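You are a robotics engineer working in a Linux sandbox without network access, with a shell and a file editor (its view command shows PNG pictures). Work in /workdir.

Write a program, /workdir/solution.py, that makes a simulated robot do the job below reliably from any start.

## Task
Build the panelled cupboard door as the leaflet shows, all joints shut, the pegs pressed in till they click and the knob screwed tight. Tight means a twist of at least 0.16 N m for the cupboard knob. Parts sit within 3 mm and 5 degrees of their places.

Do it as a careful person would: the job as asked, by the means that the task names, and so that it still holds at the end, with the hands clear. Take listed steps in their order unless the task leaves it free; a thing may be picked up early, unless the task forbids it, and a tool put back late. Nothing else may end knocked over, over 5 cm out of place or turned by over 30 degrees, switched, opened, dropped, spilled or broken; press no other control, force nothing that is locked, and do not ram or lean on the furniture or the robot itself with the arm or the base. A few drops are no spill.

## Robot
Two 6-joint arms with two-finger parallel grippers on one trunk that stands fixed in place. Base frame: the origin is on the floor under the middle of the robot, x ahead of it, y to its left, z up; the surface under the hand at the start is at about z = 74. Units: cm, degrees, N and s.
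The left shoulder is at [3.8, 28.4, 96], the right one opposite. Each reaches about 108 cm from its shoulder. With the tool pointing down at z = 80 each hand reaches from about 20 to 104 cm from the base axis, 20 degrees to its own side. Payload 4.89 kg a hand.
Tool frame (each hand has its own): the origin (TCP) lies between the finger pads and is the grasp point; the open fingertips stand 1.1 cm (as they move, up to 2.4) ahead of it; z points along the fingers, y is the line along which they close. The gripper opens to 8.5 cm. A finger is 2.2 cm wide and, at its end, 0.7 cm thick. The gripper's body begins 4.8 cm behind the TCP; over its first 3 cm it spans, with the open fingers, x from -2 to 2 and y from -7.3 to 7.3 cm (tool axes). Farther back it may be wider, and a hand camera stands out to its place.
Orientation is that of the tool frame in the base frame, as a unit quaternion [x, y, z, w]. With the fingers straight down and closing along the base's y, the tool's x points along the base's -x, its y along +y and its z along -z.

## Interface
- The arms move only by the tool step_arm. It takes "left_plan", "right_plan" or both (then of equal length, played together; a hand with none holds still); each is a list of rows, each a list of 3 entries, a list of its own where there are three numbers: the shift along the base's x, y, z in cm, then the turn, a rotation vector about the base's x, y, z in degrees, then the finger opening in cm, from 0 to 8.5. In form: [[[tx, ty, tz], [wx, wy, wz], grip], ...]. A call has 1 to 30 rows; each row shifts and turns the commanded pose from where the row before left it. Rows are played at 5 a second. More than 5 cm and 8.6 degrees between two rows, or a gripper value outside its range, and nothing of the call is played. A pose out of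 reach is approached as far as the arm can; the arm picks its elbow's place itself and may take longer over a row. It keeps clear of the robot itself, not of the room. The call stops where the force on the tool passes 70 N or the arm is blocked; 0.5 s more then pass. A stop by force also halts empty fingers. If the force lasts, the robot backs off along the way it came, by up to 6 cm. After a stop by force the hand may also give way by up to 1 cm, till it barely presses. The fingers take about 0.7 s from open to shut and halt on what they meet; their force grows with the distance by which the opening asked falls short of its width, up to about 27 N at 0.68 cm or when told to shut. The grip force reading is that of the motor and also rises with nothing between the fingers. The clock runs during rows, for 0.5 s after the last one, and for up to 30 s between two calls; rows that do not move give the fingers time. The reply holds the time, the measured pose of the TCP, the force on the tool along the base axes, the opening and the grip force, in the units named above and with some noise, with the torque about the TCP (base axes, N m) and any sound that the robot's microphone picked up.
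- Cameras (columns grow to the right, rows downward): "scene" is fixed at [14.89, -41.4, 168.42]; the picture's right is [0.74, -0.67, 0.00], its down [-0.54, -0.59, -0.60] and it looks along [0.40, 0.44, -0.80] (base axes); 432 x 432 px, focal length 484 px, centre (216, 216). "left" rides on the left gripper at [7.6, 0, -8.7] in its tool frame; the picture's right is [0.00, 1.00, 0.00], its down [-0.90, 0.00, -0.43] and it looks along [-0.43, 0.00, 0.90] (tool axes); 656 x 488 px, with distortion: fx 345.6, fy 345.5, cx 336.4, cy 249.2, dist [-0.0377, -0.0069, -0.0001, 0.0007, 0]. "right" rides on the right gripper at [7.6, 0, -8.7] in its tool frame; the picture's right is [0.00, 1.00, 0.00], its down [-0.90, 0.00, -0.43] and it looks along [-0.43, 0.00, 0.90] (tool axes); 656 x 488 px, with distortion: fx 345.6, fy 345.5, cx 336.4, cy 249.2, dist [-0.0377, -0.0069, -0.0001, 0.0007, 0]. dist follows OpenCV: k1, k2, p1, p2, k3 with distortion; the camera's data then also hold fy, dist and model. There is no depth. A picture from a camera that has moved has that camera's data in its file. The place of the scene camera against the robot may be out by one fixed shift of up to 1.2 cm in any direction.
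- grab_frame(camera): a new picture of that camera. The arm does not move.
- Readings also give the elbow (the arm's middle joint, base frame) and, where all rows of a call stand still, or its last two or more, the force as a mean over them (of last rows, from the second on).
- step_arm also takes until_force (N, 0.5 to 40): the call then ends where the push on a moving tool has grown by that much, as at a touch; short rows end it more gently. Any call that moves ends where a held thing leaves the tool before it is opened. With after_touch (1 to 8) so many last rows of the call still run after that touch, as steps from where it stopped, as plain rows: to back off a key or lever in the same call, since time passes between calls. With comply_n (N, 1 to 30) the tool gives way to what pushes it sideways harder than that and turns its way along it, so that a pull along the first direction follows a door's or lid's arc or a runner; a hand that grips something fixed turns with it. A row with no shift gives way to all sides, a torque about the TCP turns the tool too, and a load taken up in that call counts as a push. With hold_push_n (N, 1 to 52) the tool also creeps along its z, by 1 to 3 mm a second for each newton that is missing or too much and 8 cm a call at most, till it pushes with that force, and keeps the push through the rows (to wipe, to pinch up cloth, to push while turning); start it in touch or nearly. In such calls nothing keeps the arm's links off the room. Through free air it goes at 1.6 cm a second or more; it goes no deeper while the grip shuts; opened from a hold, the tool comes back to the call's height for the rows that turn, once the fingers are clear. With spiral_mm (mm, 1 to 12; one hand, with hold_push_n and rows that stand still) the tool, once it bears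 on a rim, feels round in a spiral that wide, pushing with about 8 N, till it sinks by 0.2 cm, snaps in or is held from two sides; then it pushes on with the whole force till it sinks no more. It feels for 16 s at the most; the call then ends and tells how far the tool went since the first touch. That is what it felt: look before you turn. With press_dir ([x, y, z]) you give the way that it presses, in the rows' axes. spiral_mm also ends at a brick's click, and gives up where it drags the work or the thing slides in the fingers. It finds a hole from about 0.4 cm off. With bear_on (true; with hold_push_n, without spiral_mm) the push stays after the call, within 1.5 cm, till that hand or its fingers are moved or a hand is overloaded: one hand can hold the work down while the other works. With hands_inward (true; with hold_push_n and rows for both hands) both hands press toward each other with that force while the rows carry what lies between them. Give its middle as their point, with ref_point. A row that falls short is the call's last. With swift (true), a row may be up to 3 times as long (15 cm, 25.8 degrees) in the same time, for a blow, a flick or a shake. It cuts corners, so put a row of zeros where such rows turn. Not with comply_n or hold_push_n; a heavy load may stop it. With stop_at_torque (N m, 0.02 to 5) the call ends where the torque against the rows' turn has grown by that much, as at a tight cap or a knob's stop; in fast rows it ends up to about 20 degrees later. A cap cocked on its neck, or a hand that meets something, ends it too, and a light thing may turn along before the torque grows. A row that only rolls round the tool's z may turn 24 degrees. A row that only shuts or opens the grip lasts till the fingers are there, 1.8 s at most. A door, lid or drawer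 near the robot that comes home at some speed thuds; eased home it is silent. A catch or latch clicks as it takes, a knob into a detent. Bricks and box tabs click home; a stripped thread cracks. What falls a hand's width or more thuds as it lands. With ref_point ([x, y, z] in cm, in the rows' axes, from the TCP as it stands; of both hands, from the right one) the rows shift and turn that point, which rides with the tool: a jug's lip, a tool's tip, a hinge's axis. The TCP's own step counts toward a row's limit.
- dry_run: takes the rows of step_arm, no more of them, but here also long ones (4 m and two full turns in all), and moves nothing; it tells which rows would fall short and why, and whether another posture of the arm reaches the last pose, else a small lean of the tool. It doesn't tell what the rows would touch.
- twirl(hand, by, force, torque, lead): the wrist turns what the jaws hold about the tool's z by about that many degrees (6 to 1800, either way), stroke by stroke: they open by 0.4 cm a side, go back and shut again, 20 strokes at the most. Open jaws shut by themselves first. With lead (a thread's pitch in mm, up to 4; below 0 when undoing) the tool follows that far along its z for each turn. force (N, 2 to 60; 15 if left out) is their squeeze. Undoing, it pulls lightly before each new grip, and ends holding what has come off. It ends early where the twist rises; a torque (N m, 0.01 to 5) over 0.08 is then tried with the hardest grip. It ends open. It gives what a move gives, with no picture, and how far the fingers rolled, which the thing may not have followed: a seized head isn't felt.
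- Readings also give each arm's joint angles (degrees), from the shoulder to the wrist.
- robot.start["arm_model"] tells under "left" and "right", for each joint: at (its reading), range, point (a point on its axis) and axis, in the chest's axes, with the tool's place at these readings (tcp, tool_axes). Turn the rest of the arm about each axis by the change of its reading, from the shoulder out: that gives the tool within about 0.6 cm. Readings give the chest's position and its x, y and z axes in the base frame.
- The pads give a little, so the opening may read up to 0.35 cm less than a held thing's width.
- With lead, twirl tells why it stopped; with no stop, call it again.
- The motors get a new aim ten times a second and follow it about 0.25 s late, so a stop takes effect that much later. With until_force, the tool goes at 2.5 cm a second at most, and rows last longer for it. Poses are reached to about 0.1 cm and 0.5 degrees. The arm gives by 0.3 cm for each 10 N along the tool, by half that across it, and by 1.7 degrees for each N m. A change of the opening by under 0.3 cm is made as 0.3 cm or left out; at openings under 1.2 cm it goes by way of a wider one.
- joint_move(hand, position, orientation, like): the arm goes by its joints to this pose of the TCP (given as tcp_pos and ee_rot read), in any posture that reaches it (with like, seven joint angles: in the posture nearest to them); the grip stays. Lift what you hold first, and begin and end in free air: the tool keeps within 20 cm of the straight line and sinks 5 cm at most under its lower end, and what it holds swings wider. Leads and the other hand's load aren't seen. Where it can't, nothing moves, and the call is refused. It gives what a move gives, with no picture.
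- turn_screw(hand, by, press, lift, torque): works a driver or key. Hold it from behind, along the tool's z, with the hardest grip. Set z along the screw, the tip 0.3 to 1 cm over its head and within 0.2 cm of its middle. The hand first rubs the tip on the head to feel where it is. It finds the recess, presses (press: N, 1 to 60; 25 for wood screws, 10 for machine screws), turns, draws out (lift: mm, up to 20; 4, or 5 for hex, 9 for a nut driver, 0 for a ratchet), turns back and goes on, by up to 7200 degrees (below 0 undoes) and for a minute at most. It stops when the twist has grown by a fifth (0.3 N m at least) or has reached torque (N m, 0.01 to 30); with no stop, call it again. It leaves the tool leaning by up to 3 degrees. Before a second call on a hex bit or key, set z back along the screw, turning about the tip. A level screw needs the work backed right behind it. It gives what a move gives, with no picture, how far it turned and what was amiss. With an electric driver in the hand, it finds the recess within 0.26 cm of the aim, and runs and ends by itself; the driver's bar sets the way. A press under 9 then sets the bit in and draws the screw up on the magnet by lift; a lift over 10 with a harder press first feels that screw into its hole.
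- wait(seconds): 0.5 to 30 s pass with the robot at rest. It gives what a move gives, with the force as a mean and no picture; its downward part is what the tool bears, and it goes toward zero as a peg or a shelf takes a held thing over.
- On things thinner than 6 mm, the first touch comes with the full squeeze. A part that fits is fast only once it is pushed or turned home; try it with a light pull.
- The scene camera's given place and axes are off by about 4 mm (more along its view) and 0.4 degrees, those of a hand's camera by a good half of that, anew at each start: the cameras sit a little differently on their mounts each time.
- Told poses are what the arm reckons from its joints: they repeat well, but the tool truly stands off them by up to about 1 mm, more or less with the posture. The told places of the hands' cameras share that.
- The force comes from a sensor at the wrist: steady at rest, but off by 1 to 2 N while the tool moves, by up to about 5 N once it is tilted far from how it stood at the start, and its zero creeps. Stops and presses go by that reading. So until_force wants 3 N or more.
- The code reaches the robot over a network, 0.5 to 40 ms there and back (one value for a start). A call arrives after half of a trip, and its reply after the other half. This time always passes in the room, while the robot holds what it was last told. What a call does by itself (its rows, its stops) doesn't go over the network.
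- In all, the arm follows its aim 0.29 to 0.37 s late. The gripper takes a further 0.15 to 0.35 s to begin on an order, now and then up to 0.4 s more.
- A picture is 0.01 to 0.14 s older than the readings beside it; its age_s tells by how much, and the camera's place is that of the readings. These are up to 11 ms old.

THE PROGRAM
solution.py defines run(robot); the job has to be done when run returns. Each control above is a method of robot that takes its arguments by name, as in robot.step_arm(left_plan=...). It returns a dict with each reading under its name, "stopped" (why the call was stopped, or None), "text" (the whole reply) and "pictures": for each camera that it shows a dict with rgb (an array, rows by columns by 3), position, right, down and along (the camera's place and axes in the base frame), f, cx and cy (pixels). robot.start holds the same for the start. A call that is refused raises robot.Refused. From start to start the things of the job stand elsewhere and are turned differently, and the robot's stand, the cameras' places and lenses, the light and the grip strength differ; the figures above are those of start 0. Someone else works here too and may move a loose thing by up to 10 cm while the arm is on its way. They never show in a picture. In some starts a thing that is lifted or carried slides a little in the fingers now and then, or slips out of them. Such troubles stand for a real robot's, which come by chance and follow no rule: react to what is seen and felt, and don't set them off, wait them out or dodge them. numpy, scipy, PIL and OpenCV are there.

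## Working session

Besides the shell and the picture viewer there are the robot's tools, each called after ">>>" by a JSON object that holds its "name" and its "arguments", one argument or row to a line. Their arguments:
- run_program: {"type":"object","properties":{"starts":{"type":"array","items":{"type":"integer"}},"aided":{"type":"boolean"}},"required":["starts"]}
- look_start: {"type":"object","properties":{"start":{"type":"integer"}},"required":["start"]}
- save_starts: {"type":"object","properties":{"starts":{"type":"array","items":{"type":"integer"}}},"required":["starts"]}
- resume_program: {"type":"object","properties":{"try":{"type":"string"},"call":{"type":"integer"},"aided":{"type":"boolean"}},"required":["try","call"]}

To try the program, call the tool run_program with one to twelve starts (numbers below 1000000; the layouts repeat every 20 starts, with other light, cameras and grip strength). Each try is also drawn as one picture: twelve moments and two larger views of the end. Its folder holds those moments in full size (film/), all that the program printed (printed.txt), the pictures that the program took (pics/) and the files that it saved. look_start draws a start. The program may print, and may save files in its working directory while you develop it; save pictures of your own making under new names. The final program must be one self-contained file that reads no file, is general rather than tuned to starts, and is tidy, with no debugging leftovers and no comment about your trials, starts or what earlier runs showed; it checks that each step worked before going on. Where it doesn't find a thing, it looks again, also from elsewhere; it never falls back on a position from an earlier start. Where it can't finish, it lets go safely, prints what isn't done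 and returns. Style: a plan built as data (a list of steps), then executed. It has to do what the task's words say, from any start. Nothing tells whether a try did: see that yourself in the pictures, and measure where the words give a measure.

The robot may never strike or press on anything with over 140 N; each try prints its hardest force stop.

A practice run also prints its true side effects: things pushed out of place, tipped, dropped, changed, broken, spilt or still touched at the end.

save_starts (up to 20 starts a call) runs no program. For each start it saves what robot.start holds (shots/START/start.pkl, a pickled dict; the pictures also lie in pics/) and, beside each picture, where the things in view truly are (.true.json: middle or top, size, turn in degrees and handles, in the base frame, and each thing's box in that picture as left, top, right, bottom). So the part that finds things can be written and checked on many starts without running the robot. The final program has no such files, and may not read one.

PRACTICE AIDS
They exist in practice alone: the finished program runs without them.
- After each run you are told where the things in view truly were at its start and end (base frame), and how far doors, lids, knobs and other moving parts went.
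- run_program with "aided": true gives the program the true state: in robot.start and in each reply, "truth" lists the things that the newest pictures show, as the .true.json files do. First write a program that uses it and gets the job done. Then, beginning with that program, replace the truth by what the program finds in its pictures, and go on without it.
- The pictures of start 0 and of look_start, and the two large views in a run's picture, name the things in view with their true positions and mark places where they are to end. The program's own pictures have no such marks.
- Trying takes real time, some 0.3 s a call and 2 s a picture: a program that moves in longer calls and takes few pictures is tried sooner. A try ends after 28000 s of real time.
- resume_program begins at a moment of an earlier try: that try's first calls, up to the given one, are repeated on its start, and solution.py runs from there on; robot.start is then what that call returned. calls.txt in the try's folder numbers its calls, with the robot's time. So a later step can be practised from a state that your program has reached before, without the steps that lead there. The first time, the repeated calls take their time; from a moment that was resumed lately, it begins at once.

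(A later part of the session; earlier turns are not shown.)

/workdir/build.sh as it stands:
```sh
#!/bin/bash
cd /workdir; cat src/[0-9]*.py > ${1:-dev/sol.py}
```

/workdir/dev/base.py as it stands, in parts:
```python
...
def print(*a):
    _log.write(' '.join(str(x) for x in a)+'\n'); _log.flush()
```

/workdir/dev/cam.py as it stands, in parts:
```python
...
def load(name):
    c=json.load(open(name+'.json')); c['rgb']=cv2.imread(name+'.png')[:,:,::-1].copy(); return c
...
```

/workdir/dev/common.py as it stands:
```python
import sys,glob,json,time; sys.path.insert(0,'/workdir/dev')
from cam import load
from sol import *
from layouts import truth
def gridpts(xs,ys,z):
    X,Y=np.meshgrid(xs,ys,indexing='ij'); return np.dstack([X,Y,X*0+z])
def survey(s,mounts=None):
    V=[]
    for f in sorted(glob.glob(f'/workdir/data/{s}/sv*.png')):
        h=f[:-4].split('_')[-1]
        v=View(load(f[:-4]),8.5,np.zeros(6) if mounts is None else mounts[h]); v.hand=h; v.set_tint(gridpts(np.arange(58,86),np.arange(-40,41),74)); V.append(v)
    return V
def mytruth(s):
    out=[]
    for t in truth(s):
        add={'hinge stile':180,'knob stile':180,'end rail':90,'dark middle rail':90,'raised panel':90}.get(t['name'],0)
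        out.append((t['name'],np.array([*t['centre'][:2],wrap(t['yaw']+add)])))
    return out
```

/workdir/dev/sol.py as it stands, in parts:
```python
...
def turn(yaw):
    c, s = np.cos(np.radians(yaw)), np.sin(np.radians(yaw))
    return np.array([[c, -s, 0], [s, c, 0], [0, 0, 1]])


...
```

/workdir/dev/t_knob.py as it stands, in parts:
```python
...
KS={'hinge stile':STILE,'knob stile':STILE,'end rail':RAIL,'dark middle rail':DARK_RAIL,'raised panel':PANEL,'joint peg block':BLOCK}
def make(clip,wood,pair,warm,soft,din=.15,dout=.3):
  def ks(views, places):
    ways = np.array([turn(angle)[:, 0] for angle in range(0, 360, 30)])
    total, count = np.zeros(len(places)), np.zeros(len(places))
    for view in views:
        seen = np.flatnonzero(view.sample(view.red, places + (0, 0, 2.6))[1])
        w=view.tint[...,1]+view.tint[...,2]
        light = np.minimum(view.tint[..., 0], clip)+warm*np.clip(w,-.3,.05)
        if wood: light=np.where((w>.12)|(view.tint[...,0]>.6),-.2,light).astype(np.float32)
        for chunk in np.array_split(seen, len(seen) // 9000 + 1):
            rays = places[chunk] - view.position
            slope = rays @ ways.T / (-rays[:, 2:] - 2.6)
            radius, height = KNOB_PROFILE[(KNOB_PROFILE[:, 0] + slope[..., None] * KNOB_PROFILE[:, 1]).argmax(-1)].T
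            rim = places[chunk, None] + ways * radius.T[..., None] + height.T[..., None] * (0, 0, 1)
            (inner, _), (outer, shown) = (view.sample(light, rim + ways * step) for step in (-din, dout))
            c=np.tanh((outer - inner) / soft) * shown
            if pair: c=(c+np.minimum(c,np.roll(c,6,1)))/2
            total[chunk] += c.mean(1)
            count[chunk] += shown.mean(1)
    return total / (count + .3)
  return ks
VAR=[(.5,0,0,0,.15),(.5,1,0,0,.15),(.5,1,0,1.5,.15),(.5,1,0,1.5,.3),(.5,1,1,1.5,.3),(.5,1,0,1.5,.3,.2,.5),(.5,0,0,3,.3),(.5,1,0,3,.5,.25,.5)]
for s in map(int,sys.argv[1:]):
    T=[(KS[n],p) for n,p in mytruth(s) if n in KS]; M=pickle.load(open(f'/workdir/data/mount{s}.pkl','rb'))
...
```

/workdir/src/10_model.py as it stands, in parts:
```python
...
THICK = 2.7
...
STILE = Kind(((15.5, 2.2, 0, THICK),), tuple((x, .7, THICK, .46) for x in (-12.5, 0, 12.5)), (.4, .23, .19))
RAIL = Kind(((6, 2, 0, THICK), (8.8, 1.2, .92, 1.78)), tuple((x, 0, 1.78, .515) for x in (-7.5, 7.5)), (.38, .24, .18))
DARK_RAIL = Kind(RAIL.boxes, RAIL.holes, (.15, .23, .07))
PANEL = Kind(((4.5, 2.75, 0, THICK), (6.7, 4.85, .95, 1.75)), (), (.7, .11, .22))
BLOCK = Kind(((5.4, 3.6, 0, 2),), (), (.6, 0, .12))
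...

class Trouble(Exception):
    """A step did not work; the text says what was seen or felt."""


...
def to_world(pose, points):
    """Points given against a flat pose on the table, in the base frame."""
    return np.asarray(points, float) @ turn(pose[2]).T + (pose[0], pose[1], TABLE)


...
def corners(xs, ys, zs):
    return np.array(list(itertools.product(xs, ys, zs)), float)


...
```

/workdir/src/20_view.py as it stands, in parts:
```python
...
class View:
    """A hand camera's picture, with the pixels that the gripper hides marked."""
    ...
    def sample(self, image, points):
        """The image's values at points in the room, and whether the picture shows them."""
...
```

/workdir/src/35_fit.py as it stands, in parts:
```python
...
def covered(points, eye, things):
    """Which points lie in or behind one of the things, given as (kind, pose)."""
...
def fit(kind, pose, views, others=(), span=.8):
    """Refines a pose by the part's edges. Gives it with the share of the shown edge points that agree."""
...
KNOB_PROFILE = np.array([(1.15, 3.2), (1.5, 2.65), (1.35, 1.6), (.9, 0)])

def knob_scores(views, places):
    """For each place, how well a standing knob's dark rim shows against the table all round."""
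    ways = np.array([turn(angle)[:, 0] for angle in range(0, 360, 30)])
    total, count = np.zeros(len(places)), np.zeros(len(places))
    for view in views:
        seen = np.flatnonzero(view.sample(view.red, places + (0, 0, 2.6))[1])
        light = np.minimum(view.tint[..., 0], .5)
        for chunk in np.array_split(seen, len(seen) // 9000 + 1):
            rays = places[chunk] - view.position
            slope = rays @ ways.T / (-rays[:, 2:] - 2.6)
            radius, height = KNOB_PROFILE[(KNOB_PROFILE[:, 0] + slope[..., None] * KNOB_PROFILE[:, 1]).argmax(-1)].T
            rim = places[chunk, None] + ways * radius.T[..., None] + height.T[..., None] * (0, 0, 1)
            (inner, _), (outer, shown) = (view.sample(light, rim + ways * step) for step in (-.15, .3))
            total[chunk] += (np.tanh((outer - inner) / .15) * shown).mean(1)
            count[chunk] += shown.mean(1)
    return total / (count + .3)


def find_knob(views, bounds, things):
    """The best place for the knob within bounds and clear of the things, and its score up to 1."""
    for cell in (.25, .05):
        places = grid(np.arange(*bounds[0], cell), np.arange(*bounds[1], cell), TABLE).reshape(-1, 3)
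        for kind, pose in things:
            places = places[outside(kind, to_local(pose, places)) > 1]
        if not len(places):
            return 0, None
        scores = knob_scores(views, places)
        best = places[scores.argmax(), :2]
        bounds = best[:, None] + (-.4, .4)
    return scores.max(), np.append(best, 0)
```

```bash
cd /workdir && python3 - <<'E'
s=open('dev/t_knob.py').read()
a=s.index('def make'); b=s.index('for s in map')
s=s[:a]+'''def make(kw,rin,sw,mode,din=.15,dout=.3):
  def ks(views, places):
    ways = np.array([turn(angle)[:, 0] for angle in range(0, 360, 30)])
    total, count = np.zeros((len(places),12,2)), np.zeros((len(places),12,1))
    for view in views:
        seen = np.flatnonzero(view.sample(view.red, places + (0, 0, 2.6))[1])
        w=np.minimum(cv2.GaussianBlur(view.tint[...,1]+view.tint[...,2],(0,0),1.5),.05)
        light = np.minimum(view.tint[..., 0], .5)
        for chunk in np.array_split(seen, len(seen) // 9000 + 1):
            rays = places[chunk] - view.position
            slope = rays @ ways.T / (-rays[:, 2:] - 2.6)
            radius, height = KNOB_PROFILE[(KNOB_PROFILE[:, 0] + slope[..., None] * KNOB_PROFILE[:, 1]).argmax(-1)].T
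            rim = places[chunk, None] + ways * radius.T[..., None] + height.T[..., None] * (0, 0, 1)
            (inner, _), (outer, shown) = (view.sample(light, rim + ways * step) for step in (-din, dout))
            wi=view.sample(w,places[chunk,None]+ways*rin+(0,0,3.))[0]; wo=view.sample(w,rim+ways*.7)[0]
            total[chunk] += np.dstack([np.tanh((outer - inner) / .15),np.tanh((wo-wi)/sw)]) * shown[...,None]
            count[chunk] += shown[...,None]
    c=total/(count+.3); a,b=c.mean(1).T
    if mode==0: return (a+kw*b)/(1+kw)
    if mode==1: return np.sqrt(np.maximum(a,0)*np.maximum(b,0))
    if mode==2: return (c@(1,kw)/(1+kw)).mean(1)-.5*(c@(1,kw)/(1+kw)).std(1)
  return ks
VAR=[(1,.8,.1,0),(1,.8,.2,0),(1,.8,.1,1),(1,.8,.2,1),(1,.8,.1,2),(1,.8,.15,2),(2,.8,.15,2),(1,.5,.15,2)]
'''+s[b:]
open('dev/t_knob.py','w').write(s)
E
export OMP_NUM_THREADS=1; python3 dev/t_knob.py $(seq 0 9) > /tmp/a & python3 dev/t_knob.py $(seq 10 19) > /tmp/b; wait; cat /tmp/a /tmp/b
```

```text
 0 | 0.63 0.45 0.2| 0.52 0.36 0.2| 0.61 0.45 0.2| 0.46 0.34 0.3| 0.58 0.33 0.2| 0.52 0.29 0.2| 0.45 0.28 0.2| 0.54 0.30 0.2
 1 | 0.74 0.38 0.2| 0.62 0.31 0.2| 0.74 0.37 0.2| 0.61 0.28 0.2| 0.70 0.27 0.2| 0.63 0.24 0.2| 0.61 0.22 0.2| 0.66 0.25 0.2
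 2 | 0.75 0.39 0.2| 0.63 0.32 0.2| 0.75 0.38 0.2| 0.63 0.29 0.2| 0.72 0.31 0.2| 0.65 0.28 0.2| 0.66 0.24 0.2| 0.67 0.28 0.2
 3 | 0.76 0.35 0.1| 0.64 0.29 0.1| 0.76 0.35 0.1| 0.63 0.29 0.1| 0.72 0.29 0.1| 0.66 0.26 0.1| 0.64 0.24 0.1| 0.67 0.27 0.1
 4 | 0.68 0.46 0.0| 0.55 0.38 0.0| 0.67 0.46 0.0| 0.55 0.36 0.1| 0.63 0.35 0.0| 0.55 0.31 0.0| 0.57 0.30 0.1| 0.57 0.34 0.0
 5 | 0.73 0.42 0.2| 0.61 0.32 0.2| 0.72 0.42 0.2| 0.57 0.32 0.2| 0.70 0.31 0.2| 0.63 0.24 0.2| 0.58 0.26 0.2| 0.64 0.26 0.1
 6 | 0.78 0.48 0.1| 0.66 0.40 0.1| 0.78 0.48 0.1| 0.65 0.37 0.1| 0.74 0.38 0.1| 0.67 0.33 0.1| 0.66 0.31 0.1| 0.70 0.34 0.1
 7 | 0.67 0.37 0.1| 0.57 0.30 0.1| 0.66 0.37 0.1| 0.54 0.28 0.1| 0.63 0.28 0.1| 0.58 0.24 0.1| 0.52 0.25 0.1| 0.61 0.25 0.1
 8 | 0.75 0.41 0.0| 0.63 0.32 0.0| 0.75 0.41 0.0| 0.63 0.32 0.0| 0.69 0.37 0.1| 0.62 0.32 0.1| 0.64 0.32 0.1| 0.64 0.33 0.1
 9 | 0.56 0.35 0.3| 0.47 0.28 0.3| 0.55 0.35 0.3| 0.43 0.28 0.4| 0.54 0.29 0.3| 0.48 0.25 0.3| 0.43 0.23 0.3| 0.46 0.26 0.3
10 | 0.73 0.43 0.2| 0.61 0.37 0.2| 0.73 0.41 0.2| 0.60 0.34 0.2| 0.69 0.29 0.2| 0.61 0.27 0.2| 0.62 0.25 0.2| 0.62 0.27 0.2
11 | 0.64 0.35 0.0| 0.53 0.31 0.0| 0.64 0.34 0.0| 0.51 0.29 0.0| 0.61 0.27 0.0| 0.54 0.25 0.0| 0.52 0.20 0.0| 0.54 0.27 0.1
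12 | 0.67 0.37 0.2| 0.56 0.31 0.1| 0.66 0.36 0.2| 0.51 0.31 0.2| 0.63 0.31 0.2| 0.57 0.28 0.1| 0.50 0.26 0.2| 0.59 0.28 0.1
13 | 0.73 0.38 0.2| 0.61 0.31 0.2| 0.73 0.38 0.2| 0.60 0.30 0.2| 0.68 0.26 0.1| 0.61 0.23 0.1| 0.63 0.23 0.2| 0.63 0.24 0.1
14 | 0.59 0.46 0.2| 0.48 0.37 0.3| 0.56 0.45 0.2| 0.47 0.35 0.2| 0.52 0.35 0.1| 0.45 0.29 0.2| 0.53 0.31 0.2| 0.45 0.30 0.1
15 | 0.51 0.42 0.2| 0.46 0.33 0.2| 0.42 0.40 0.3| 0.31 0.32 0.3| 0.44 0.32 0.2| 0.43 0.28 0.2| 0.31 0.28 0.3| 0.46 0.32 0.2
16 | 0.70 0.45 0.2| 0.59 0.38 0.2| 0.70 0.45 0.2| 0.57 0.35 0.2| 0.65 0.34 0.2| 0.59 0.31 0.2| 0.57 0.28 0.2| 0.61 0.30 0.2
17 | 0.79 0.39 0.1| 0.67 0.31 0.1| 0.79 0.39 0.1| 0.67 0.30 0.1| 0.77 0.27 0.1| 0.70 0.25 0.1| 0.69 0.23 0.1| 0.70 0.26 0.1
18 | 0.61 0.36 0.4| 0.53 0.32 0.4| 0.59 0.35 0.4| 0.45 0.27 0.5| 0.57 0.24 0.4| 0.53 0.23 0.4| 0.44 0.20 0.4| 0.56 0.23 0.4
19 | 0.53 0.33 0.3| 0.46 0.31 0.3| 0.50 0.33 0.3| 0.39 0.26 0.3| 0.47 0.25 0.3| 0.43 0.24 0.3| 0.35 0.20 0.3| 0.48 0.23 0.3
```

```bash
cd /workdir && python3 - <<'E'
s=open('src/35_fit.py').read()
a=s.index('def knob_scores'); b=s.index('def find_knob')
s=s[:a]+'''def knob_scores(views, places):
    """For each place, how evenly a standing knob shows there: a rim darker and a top greyer than the table."""
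    ways = np.array([turn(angle)[:, 0] for angle in range(0, 360, 30)])
    total, count = np.zeros((2, len(places), len(ways)))
    for view in views:
        light = np.minimum(view.tint[..., 0], .5)
        warmth = np.minimum(cv2.GaussianBlur(view.tint[..., 1] + view.tint[..., 2], (0, 0), 1.5), .05)
        seen = np.flatnonzero(view.sample(light, places + (0, 0, 2.6))[1])
        for chunk in np.array_split(seen, len(seen) // 9000 + 1):
            rays = places[chunk] - view.position
            slope = rays @ ways.T / (-rays[:, 2:] - 2.6)
            ring = KNOB_PROFILE[(KNOB_PROFILE[:, 0] + slope[..., None] * KNOB_PROFILE[:, 1]).argmax(-1)]
            rim = places[chunk, None] + ways * ring[..., :1] + ring[..., 1:] * (0, 0, 1)
            beyond, shown = view.sample(light, rim + ways * .3)
            darker = beyond - view.sample(light, rim - ways * .15)[0]
            greyer = view.sample(warmth, rim + ways * .7)[0] - view.sample(warmth, places[chunk, None] + ways * .8 + (0, 0, 3))[0]
            total[chunk] += (np.tanh(darker / .15) + np.tanh(greyer / .15)) / 2 * shown
            count[chunk] += shown
    scores = total / (count + .3)
    return scores.mean(1) - scores.std(1) / 2


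'''+s[b:]
s+='''

def groove_side(views, pose, others):
    """Above 0 where an end rail's groove is on its +y side, below 0 where it is on the other."""
    evidence = 0
    for view, side in itertools.product(views, (1, -1)):
        lip, slot = (to_world(pose, corners(np.linspace(-5, 5, 15), (2 * side,), (z,))) for z in (2.25, 1.45))
        outward = turn(pose[2])[:, 1] * side
        facing = (view.position - slot[7]) @ outward / np.linalg.norm(view.position - slot[7]) ** 2 * view.focal[0]
        (upper, shown), (lower, _) = view.sample(view.tint[..., 0], lip), view.sample(view.tint[..., 0], slot)
        shown &= ~covered(slot + outward * .1, view.position, others)
        if facing > 2 and shown.sum() > 5:
            evidence += side * (np.median((upper - lower)[shown]) - .2) * min(facing - 2, 3)
    return evidence


def brassiness(views, pose):
    """How much yellower a stile is at the stud's place than beside it."""
    levels = []
    for view in views:
        points = to_world(pose, [(STUD[0] + x, STUD[1], THICK + .6) for x in (0, -2, 2)])
        yellow, shown = view.sample(view.tint[..., 2] - view.tint[..., 1], points)
        if shown.all():
            levels.append(yellow[0] - yellow[1:].mean())
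    return np.mean(levels or [0])
'''
open('src/35_fit.py','w').write(s)
s=open('src/10_model.py').read()
s=s.replace("\n\nclass Trouble","\nSTUD = np.array([6.2, -.2, 3.8])\n\n\nclass Trouble").replace("-.1))\n\nSTUD","-.1))\nSTUD")
open('src/10_model.py','w').write(s)
E
./build.sh; cat > dev/t_groove.py <<'E'
from common import *
import pickle,sol
KS={'hinge stile':STILE,'knob stile':STILE,'end rail':RAIL,'dark middle rail':DARK_RAIL,'raised panel':PANEL,'joint peg block':BLOCK}
G={1:[],-1:[]}
for s in map(int,sys.argv[1:]):
    M=pickle.load(open(f'/workdir/data/mount{s}.pkl','rb')); V=survey(s,M); line=f'{s:2d} '
    T=[(n,KS[n],p) for n,p in mytruth(s) if n in KS]
    for n,k,p in T:
        O=[(kk,pp) for _,kk,pp in T if pp is not p]
        if 'stile' in n or 'rail' in n: p,_=fit(k,p,V,O)
        if 'stile' in n: line+=f' {n[0]}{brassiness(V,p):.2f}'
        if n=='end rail':
            line+=f' g{groove_side(V,p,O):.2f}'
            for view, side in itertools.product(V, (1, -1)):
                prof=to_world(p, corners(np.linspace(-5, 5, 15), (2 * side,), np.arange(2.7,-.1,-.3))).reshape(15,-1,3)
                out=turn(p[2])[:, 1] * side; facing=(view.position - prof[7,4]) @ out / np.linalg.norm(view.position - prof[7,4]) ** 2 * view.focal[0]
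                v,ok=view.sample(view.tint[...,0],prof)
                if facing>2 and ok.all(): G[side].append(np.append(facing,np.median(v,0)))
        if 'rail' in n:
            ch=[view.sample(view.tint,to_world(p,corners(np.linspace(-5,5,9),(-1,0,1),(2.7,)))) for view in V]
            c=np.median(np.vstack([a[b] for a,b in ch]),0); line+=f' ({n[0]} {c[0]*.3+c[2]-c[1]*.3:.2f})'
    print(line)
np.set_printoptions(suppress=True,linewidth=200)
for k,v in G.items():
    v=np.array(v)
    for lo,hi in ((2,3),(3,9)):
        w=v[(v[:,0]>lo)&(v[:,0]<hi)]; print(k,lo,len(w),w.mean(0).round(2),w.std(0).round(2))
E
python3 dev/t_groove.py $(seq 0 19)
```

```text
 0  h-0.00 k0.49 g0.00 (e 0.18) (d -0.00) g0.32 (e 0.21)
 1  h-0.01 k0.56 g0.21 (e 0.19) (d -0.04) g0.29 (e 0.14)
 2  h0.00 k0.56 g0.02 (e 0.25) (d 0.06) g0.00 (e 0.17)
 3  h0.00 k0.45 g0.50 (e 0.24) (d 0.01) g0.10 (e 0.20)
 4  h0.00 k0.51 g0.35 (e 0.23) (d 0.03) g0.04 (e 0.15)
 5  h-0.00 k0.62 g0.05 (e 0.25) (d 0.02) g-0.04 (e 0.17)
 6  h0.00 k0.50 g0.00 (e 0.24) (d 0.04) g0.06 (e 0.15)
 7  h-0.00 k0.55 g0.16 (e 0.22) (d 0.04) g0.64 (e 0.21)
 8  h-0.00 k0.64 g0.28 (e 0.23) (d 0.04) g0.57 (e 0.14)
 9  h0.02 k0.52 g0.38 (e 0.23) (d 0.04) g0.15 (e 0.19)
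10  h0.00 k0.52 g0.13 (e 0.21) (d -0.02) g0.15 (e 0.17)
11  h-0.00 k0.46 g0.15 (e 0.25) (d 0.04) g0.12 (e 0.23)
12  h-0.00 k0.54 g0.00 (e 0.24) (d 0.05) g0.21 (e 0.19)
13  h0.00 k0.52 g0.09 (e 0.21) (d 0.06) g0.00 (e 0.20)
14  h0.00 k0.56 g0.86 (e 0.22) (d 0.04) g0.22 (e 0.17)
15  h0.00 k0.46 g0.23 (e 0.23) (d 0.02) g0.00 (e 0.20)
16  h0.01 k0.51 g0.27 (e 0.24) (d 0.02) g0.18 (e 0.15)
17  h0.00 k0.49 g0.39 (e 0.25) (d 0.03) g0.17 (e 0.14)
18  h-0.00 k0.56 g0.56 (e 0.23) (d 0.02) g0.19 (e 0.10)
19  h0.00 k0.48 g0.41 (e 0.24) (d 0.06) g0.04 (e 0.18)
1 2 12 [ 2.67  0.14 -0.05 -0.22 -0.35 -0.44 -0.44 -0.4  -0.39 -0.38 -0.37] [0.21 0.14 0.2  0.21 0.21 0.19 0.2  0.22 0.24 0.22 0.19]
1 3 3 [ 3.02  0.19  0.01 -0.13 -0.28 -0.41 -0.42 -0.36 -0.32 -0.31 -0.3 ] [0.01 0.13 0.18 0.18 0.16 0.12 0.07 0.1  0.15 0.15 0.11]
-1 2 26 [ 2.59  0.1  -0.11 -0.24 -0.28 -0.31 -0.34 -0.38 -0.42 -0.45 -0.46] [0.28 0.17 0.19 0.19 0.19 0.19 0.19 0.2  0.2  0.18 0.15]
-1 3 16 [ 3.24  0.12 -0.11 -0.24 -0.27 -0.29 -0.32 -0.38 -0.44 -0.48 -0.47] [0.15 0.18 0.17 0.15 0.17 0.17 0.15 0.14 0.15 0.15 0.15]
```

```bash
cd /workdir && cat > dev/t_groove.py <<'E'
from common import *
import pickle,sol
KS={'hinge stile':STILE,'knob stile':STILE,'end rail':RAIL,'dark middle rail':DARK_RAIL,'raised panel':PANEL,'joint peg block':BLOCK}
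G={1:[],-1:[]}; IM={1:[],-1:[]}
for s in map(int,sys.argv[1:]):
    M=pickle.load(open(f'/workdir/data/mount{s}.pkl','rb'))
    V=[View(load(f'/workdir/data/{s}/cal{k}_left'),8.5,M['left']) for k in range(8)]
    T=[(n,KS[n],p) for n,p in mytruth(s) if n in KS]
    for n,k,p in T:
        O=[(kk,pp) for _,kk,pp in T if pp is not p]
        if n=='end rail':
            p,q=fit(k,p,V,O)
            if q<.5: continue
            for view, side in itertools.product(V, (1, -1)):
                prof=to_world(p, corners(np.linspace(-5, 5, 15), (2 * side,), np.arange(2.6,0,-.2))).reshape(15,-1,3)
                out=turn(p[2])[:, 1] * side; facing=(view.position - prof[7,4]) @ out / np.linalg.norm(view.position - prof[7,4]) ** 2 * view.focal[0]
                v,ok=view.sample(np.log(view.rgb[...,0]+5),prof); ok=ok.all(1)&~covered(prof[:,8]+out*.1,view.position,O)
                if facing>4 and ok.sum()>7:
                    m=np.median(v[ok],0); G[side].append(np.append(facing,m-m[2]))
                    P=to_world(p, corners(np.linspace(-7,7,140), (2 * side,), np.arange(3.7,-1,-.1))).reshape(140,-1,3).transpose(1,0,2)
                    IM[side].append(view.sample(view.rgb,P)[0][:,:,::-1])
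np.set_printoptions(suppress=True,linewidth=200)
for k,v in G.items():
    v=np.array(v); print(k,len(v),v.mean(0).round(2),v.std(0).round(2))
    d=np.minimum(v[:,1+2:1+4].mean(1),9)-v[:,1+5:1+8].mean(1); d2=(v[:,3:5].mean(1)+v[:,11:13].mean(1))/2-v[:,6:9].mean(1)
    print(np.sort(d).round(2)); print(np.sort(d2).round(2))
rows=[np.hstack(IM[k][i:i+12]) for k in (1,-1) for i in (0,12)]
cv2.imwrite('view/a.png',np.clip(np.vstack([r for r in rows if r.shape==rows[0].shape])*1.4,0,255).astype(np.uint8))
E
python3 dev/t_groove.py $(seq 0 19)
```

```text
1 27 [ 6.68  0.13  0.01  0.   -0.05 -0.4  -0.54 -0.5  -0.44 -0.3  -0.17 -0.22 -0.28 -0.38] [1.82 0.1  0.03 0.   0.04 0.21 0.2  0.14 0.13 0.11 0.1  0.09 0.09 0.1 ]
[0.08 0.11 0.29 0.32 0.36 0.38 0.4  0.41 0.43 0.45 0.46 0.48 0.49 0.49 0.5  0.5  0.51 0.52 0.53 0.54 0.54 0.56 0.58 0.6  0.63 0.63 0.8 ]
[-0.04 -0.04  0.17  0.2   0.24  0.26  0.29  0.29  0.3   0.32  0.33  0.34  0.36  0.38  0.39  0.4   0.42  0.42  0.44  0.45  0.47  0.47  0.49  0.5   0.51  0.52  0.67]
-1 59 [ 6.73  0.19  0.05  0.   -0.01  0.01 -0.01 -0.02 -0.04 -0.09 -0.15 -0.21 -0.26 -0.32] [1.8  0.07 0.03 0.   0.04 0.08 0.07 0.05 0.05 0.06 0.06 0.06 0.07 0.08]
[-0.04 -0.03 -0.03 -0.03 -0.03 -0.03 -0.03 -0.03 -0.02 -0.02 -0.02 -0.01 -0.01 -0.   -0.   -0.   -0.   -0.   -0.    0.    0.01  0.01  0.01  0.01  0.01  0.01  0.02  0.02  0.02  0.02  0.02  0.02  0.02
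  0.03  0.03  0.03  0.03  0.03  0.03  0.03  0.03  0.04  0.04  0.04  0.04  0.04  0.04  0.04  0.05  0.05  0.05  0.05  0.06  0.06  0.07  0.09  0.1   0.11  0.15]
[-0.16 -0.16 -0.15 -0.14 -0.14 -0.14 -0.13 -0.13 -0.13 -0.13 -0.13 -0.12 -0.12 -0.12 -0.12 -0.12 -0.11 -0.11 -0.11 -0.11 -0.11 -0.1  -0.1  -0.1  -0.1  -0.1  -0.1  -0.1  -0.1  -0.09 -0.09 -0.09 -0.09
 -0.09 -0.09 -0.08 -0.08 -0.08 -0.08 -0.08 -0.08 -0.08 -0.08 -0.07 -0.07 -0.07 -0.07 -0.07 -0.07 -0.07 -0.06 -0.06 -0.05 -0.05 -0.04 -0.04 -0.04 -0.03 -0.03]
```

View /workdir/view/a.png

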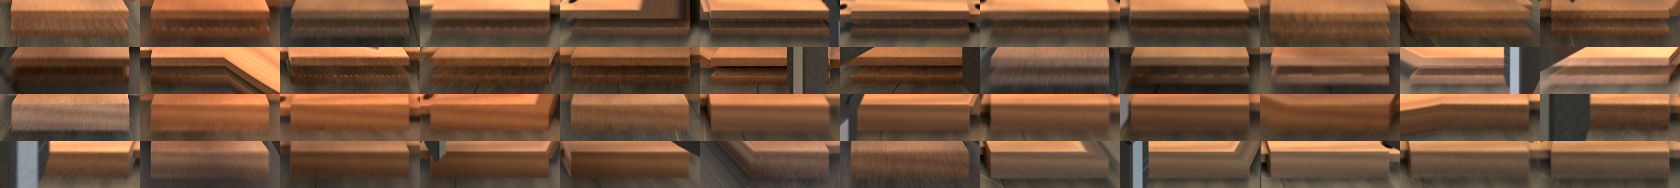

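```bash
cd /workdir && for r in 011 012 013; do echo == $r; sed -n '/^def run/,$p' runs/${r}_start0/solution.py | cut -c1-220 | tail -22; tail -14 runs/${r}_start0/log.txt 2>/dev/null | cut -c1-260 || tail -12 runs/${r}_start0/printed.txt | cut -c1-260; done; ls runs/013_start0/film
```

```text
== 011
def run(robot):
    r=R(robot); h='right'; Y=7.02; r.cut=400
    def fine(p,q):
        r.go(h,p,q); r.go(h,p,q)
    def pick(x,y,z=80.2):
        r.go(h,[x,y,84],ori(0),2.6); fine([x,y,82.2],ori(0)); r.go(h,[x,y,z],ori(0),step=.5,until_force=6); r.step(h,g=0); r.step(h,[0,0,84.5-z],n=4)
    pick(71.5,-14.1)
    r.go(h,[63.8,Y,84.5],ori(0)); fine([63.8,Y,82.5],ori(0)); r.step(h,[0,0,-3.2],n=10,until_force=6,tag='in')
    r.step(h,g=2); r.step(h,[0,0,2.2],n=2); r.step(h,g=0); r.step(h,[0,0,-1.5],n=10,until_force=5,tag='touch')
    for i in range(12):
        r.step(h,[0,0,-.2],n=1,tag='press')
        if r.last['right_contact_force'][2]>50: break
    r.step(h,[0,0,5],n=2); r.truth(['joint peg'],h)
    pick(70.9,-17.6)
    r.go(h,[63.8,Y-12.5,84.5],ori(0)); fine([63.8,Y-12.5,82.5],ori(0)); r.step(h,[0,0,-3.2],n=10,until_force=6,tag='in')
    r.step(h,g=2); r.step(h,[0,0,2.2],n=2); r.step(h,g=0); r.step(h,[0,0,-4],n=20,until_force=40,tag='press'); print(r.last['text'][-400:])
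    r.step(h,[0,0,5],n=2); r.truth(['joint peg'],h)
    r.go(h,[80,-26,88],ori(90),4.6); r.go(h,[91.9,-24.3,86],ori(90),until_force=8); r.show(h,'above'); r.go(h,[91.9,-24.3,80],ori(90),until_force=8); r.go(h,[91.9,-24.3,80],ori(90),until_force=8); r.snap(h,'knob_hover');
    r.go(h,[75,-26,86],ori(90)); r.go(h,[63.0,Y-6.25,86],ori(0)); r.snap(h,'knob_high'); fine([63.05,Y-6.25,82.4],ori(0)); r.snap(h,'knob_over')
    r.step(h,[0,0,-2],n=14,until_force=5,tag='touch'); r.truth(['knob'],h); r.snap(h,'knob_on')
stopped in row 17 (right hand): the force on the tool changed by as much as was asked; the commanded pose now lies on the row's line, as far along as the tool got
     joint peg [63.8, 7.0, 76.5] -103.0 0
     joint peg [63.8, -5.5, 76.5] -99.0 0
     joint peg [70.3, -21.2, 76.9] -99.0 0
     joint peg [75.1, -14.7, 76.9] -99.0 0
     joint peg [74.5, -18.2, 76.9] -99.0 0
     joint peg [73.9, -21.8, 76.9] -99.0 0
     joint peg block [72.7, -17.9, 75.0] -99.0 0
above      t281.1 p[91.91, -24.25, 86.02] r[-0.0, 0.3, 89.8] F[0.1, 0.3, 0.5] M[-0.06, 0.05, 0.02] g4.64/0.1  
knob       t288.1 p[91.98, -24.28, 77.92] r[0.0, 0.2, 90.0] F[0.7, 0.3, 0.8] M[-0.05, 0.12, 0.01] g3.0/27.0  
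lift       t289.4 p[91.99, -26.26, 84.98] r[0.0, 0.2, 90.0] F[0.4, 0.0, 0.4] M[-0.01, 0.1, -0.01] g3.0/27.0  
touch      t298.2 p[63.07, 0.73, 81.72] r[-0.1, 0.1, 0.2] F[0.7, 0.3, 1.3] M[-0.03, 0.07, 0.02] g3.0/27.1 stopped in row 9 (right hand): the force on the tool changed by as much as was asked; the commanded pose now lies on the row's line, as far along as the t
     knob stile [63.1, 7.0, 75.9] 90.0 0
     cupboard knob [63.2, 0.7, 79.4] 137.0 0
== 012
def run(robot):
    r=R(robot); h='right'; Y=7.02; r.cut=400; r.grip[h]=0
    r.step(h,[0,0,-.2],tag='press'); r.truth(['knob'],h)
    for i in range(3):
        r.step(h,w=[0,0,-48],n=6,hold_push_n=5,tag='turn'); r.truth(['cupboard'],h)
    for i in range(8):
        r.last=robot.twirl(hand=h,by=360,force=20,torque=0.25,lead=1.5); r.show(h,'twirl'); print(r.last['text'].split('chest axes')[1][60:]); r.truth(['knob'],h)
        if r.last['stopped']: break
    r.snap(h,'knob_tight')
     knob stile [63.1, 7.0, 75.9] 90.0 0
     cupboard knob [63.1, 0.7, 79.4] 137.0 0
turn       t301.4 p[63.07, 0.78, 81.77] r[0.0, -0.1, -47.8] F[-0.5, -0.8, 5.3] M[-0.02, 0.16, 0.02] g3.0/26.3  
     cupboard knob [63.2, 0.7, 79.4] 89.0 0
turn       t303.5 p[63.07, 0.75, 81.77] r[0.2, 0.3, -95.9] F[0.1, -0.3, 3.3] M[-0.04, 0.11, 0.02] g3.0/26.7  
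     cupboard knob [63.1, 0.6, 79.4] 41.0 0
turn       t305.4 p[63.05, 0.72, 81.76] r[0.3, 0.0, -143.9] F[-0.7, -1.4, 5.7] M[-0.02, 0.18, 0.02] g3.0/27.3  
     cupboard knob [63.0, 0.6, 79.4] -7.0 0
twirl      t335.6 p[62.54, 1.07, 83.12] r[0.1, 0.1, 56.2] F[0.2, 0.0, 1.1] M[-0.03, 0.05, 0.02] g0.0/16.3 the grip shut on nothing {'fingers rolled': 160.0, 'strokes': 2}
s rolled: 160.0
strokes: 2
stopped: the grip shut on nothing
     knob stile [63.1, 7.2, 75.9] 90.0 0
     cupboard knob [62.2, 1.0, 78.9] 168.0 26
== 013
def run(robot):
    r=R(robot); h='right'; Y=7.02; r.cut=30; r.grip[h]=0
    def fine(p,q):
        r.go(h,p,q); r.go(h,p,q)
    for dx,dy in [(0,.3),(0,.2),(0,.1),(0,0)]:
        r.step(h,[0,0,1]); fine([62.83+dx,.83+dy,82.2],ori(0)); r.show(h,'over'); r.step(h,[0,0,-1.5],n=10,until_force=5,tag='touch'); r.truth(['knob'],h)
    r.cut=400
    r.step(h,[0,0,-.2],tag='press'); r.truth(['knob'],h)
    for i in range(3):
        r.step(h,w=[0,0,-48],n=6,hold_push_n=5,tag='turn'); r.truth(['cupboard'],h)
    for i in range(8):
        r.last=robot.twirl(hand=h,by=360,force=20,torque=0.25,lead=1.5); r.show(h,'twirl'); r.truth(['knob'],h)
        if r.last['stopped']: break
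    r.snap(h,'knob_tight')
     knob stile [63.1, 7.1, 75.9] 90.0 0
     cupboard knob [62.8, 0.8, 78.7] -7.0 0
twirl      t421.1 p[62.87, 0.95, 80.95] r[-0.7, 1.2, 35.6] F[0.6, 0.0, 0.9] M[-0.01, 0.11, 0.01] g4.48/0.1  {'fingers rolled': 360.0, 'strokes': 4}
     knob stile [63.1, 7.1, 75.9] 90.0 0
     cupboard knob [62.8, 0.8, 78.6] -7.0 0
twirl      t451.4 p[62.87, 1.02, 80.92] r[-1.5, 1.1, 35.6] F[0.6, 0.0, 0.2] M[-0.02, 0.11, 0.0] g4.48/0.0  {'fingers rolled': 360.0, 'strokes': 4}
     knob stile [63.1, 7.1, 75.9] 90.0 0
     cupboard knob [62.9, 0.9, 78.5] -7.0 0
twirl      t481.8 p[62.88, 1.03, 80.88] r[-2.6, 1.1, 35.4] F[0.2, 0.2, 0.7] M[-0.05, 0.08, 0.01] g4.48/0.0  {'fingers rolled': 360.0, 'strokes': 4}
     knob stile [63.1, 7.1, 75.9] 90.0 0
     cupboard knob [62.9, 0.9, 78.4] -7.0 0
twirl      t509.5 p[62.69, 1.06, 80.85] r[-1.9, 1.5, 56.6] F[0.8, 0.4, 0.5] M[-0.07, 0.14, 0.01] g4.48/0.1 the twist at the wrist rose to the torque asked for {'fingers rolled': 212.0, 'strokes': 4}
     knob stile [62.6, 7.0, 75.9] 92.0 0
     cupboard knob [62.6, 0.8, 78.3] 141.0 0
00_299s.png
01_314s.png
02_314s.png
03_362s.png
04_392s.png
05_421s.png
06_421s.png
07_451s.png
08_482s.png
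09_509s.png
10_509s.png
11_510s.png
```

```bash
cd /workdir && python3 - <<'E'
import cv2,numpy as np
fs=['runs/013_start0/film/01_314s.png','runs/013_start0/film/05_421s.png','runs/009_start0/film/'+sorted(__import__('os').listdir('runs/009_start0/film'))[5]]
im=[cv2.imread(f) for f in fs]; print([x.shape for x in im])
cv2.imwrite('view/a.png',np.hstack([cv2.resize(x,None,fx=1.4,fy=1.4,interpolation=cv2.INTER_CUBIC) for x in im]))
E
```

```text
[(400, 640, 3), (400, 640, 3), (400, 640, 3)]
```

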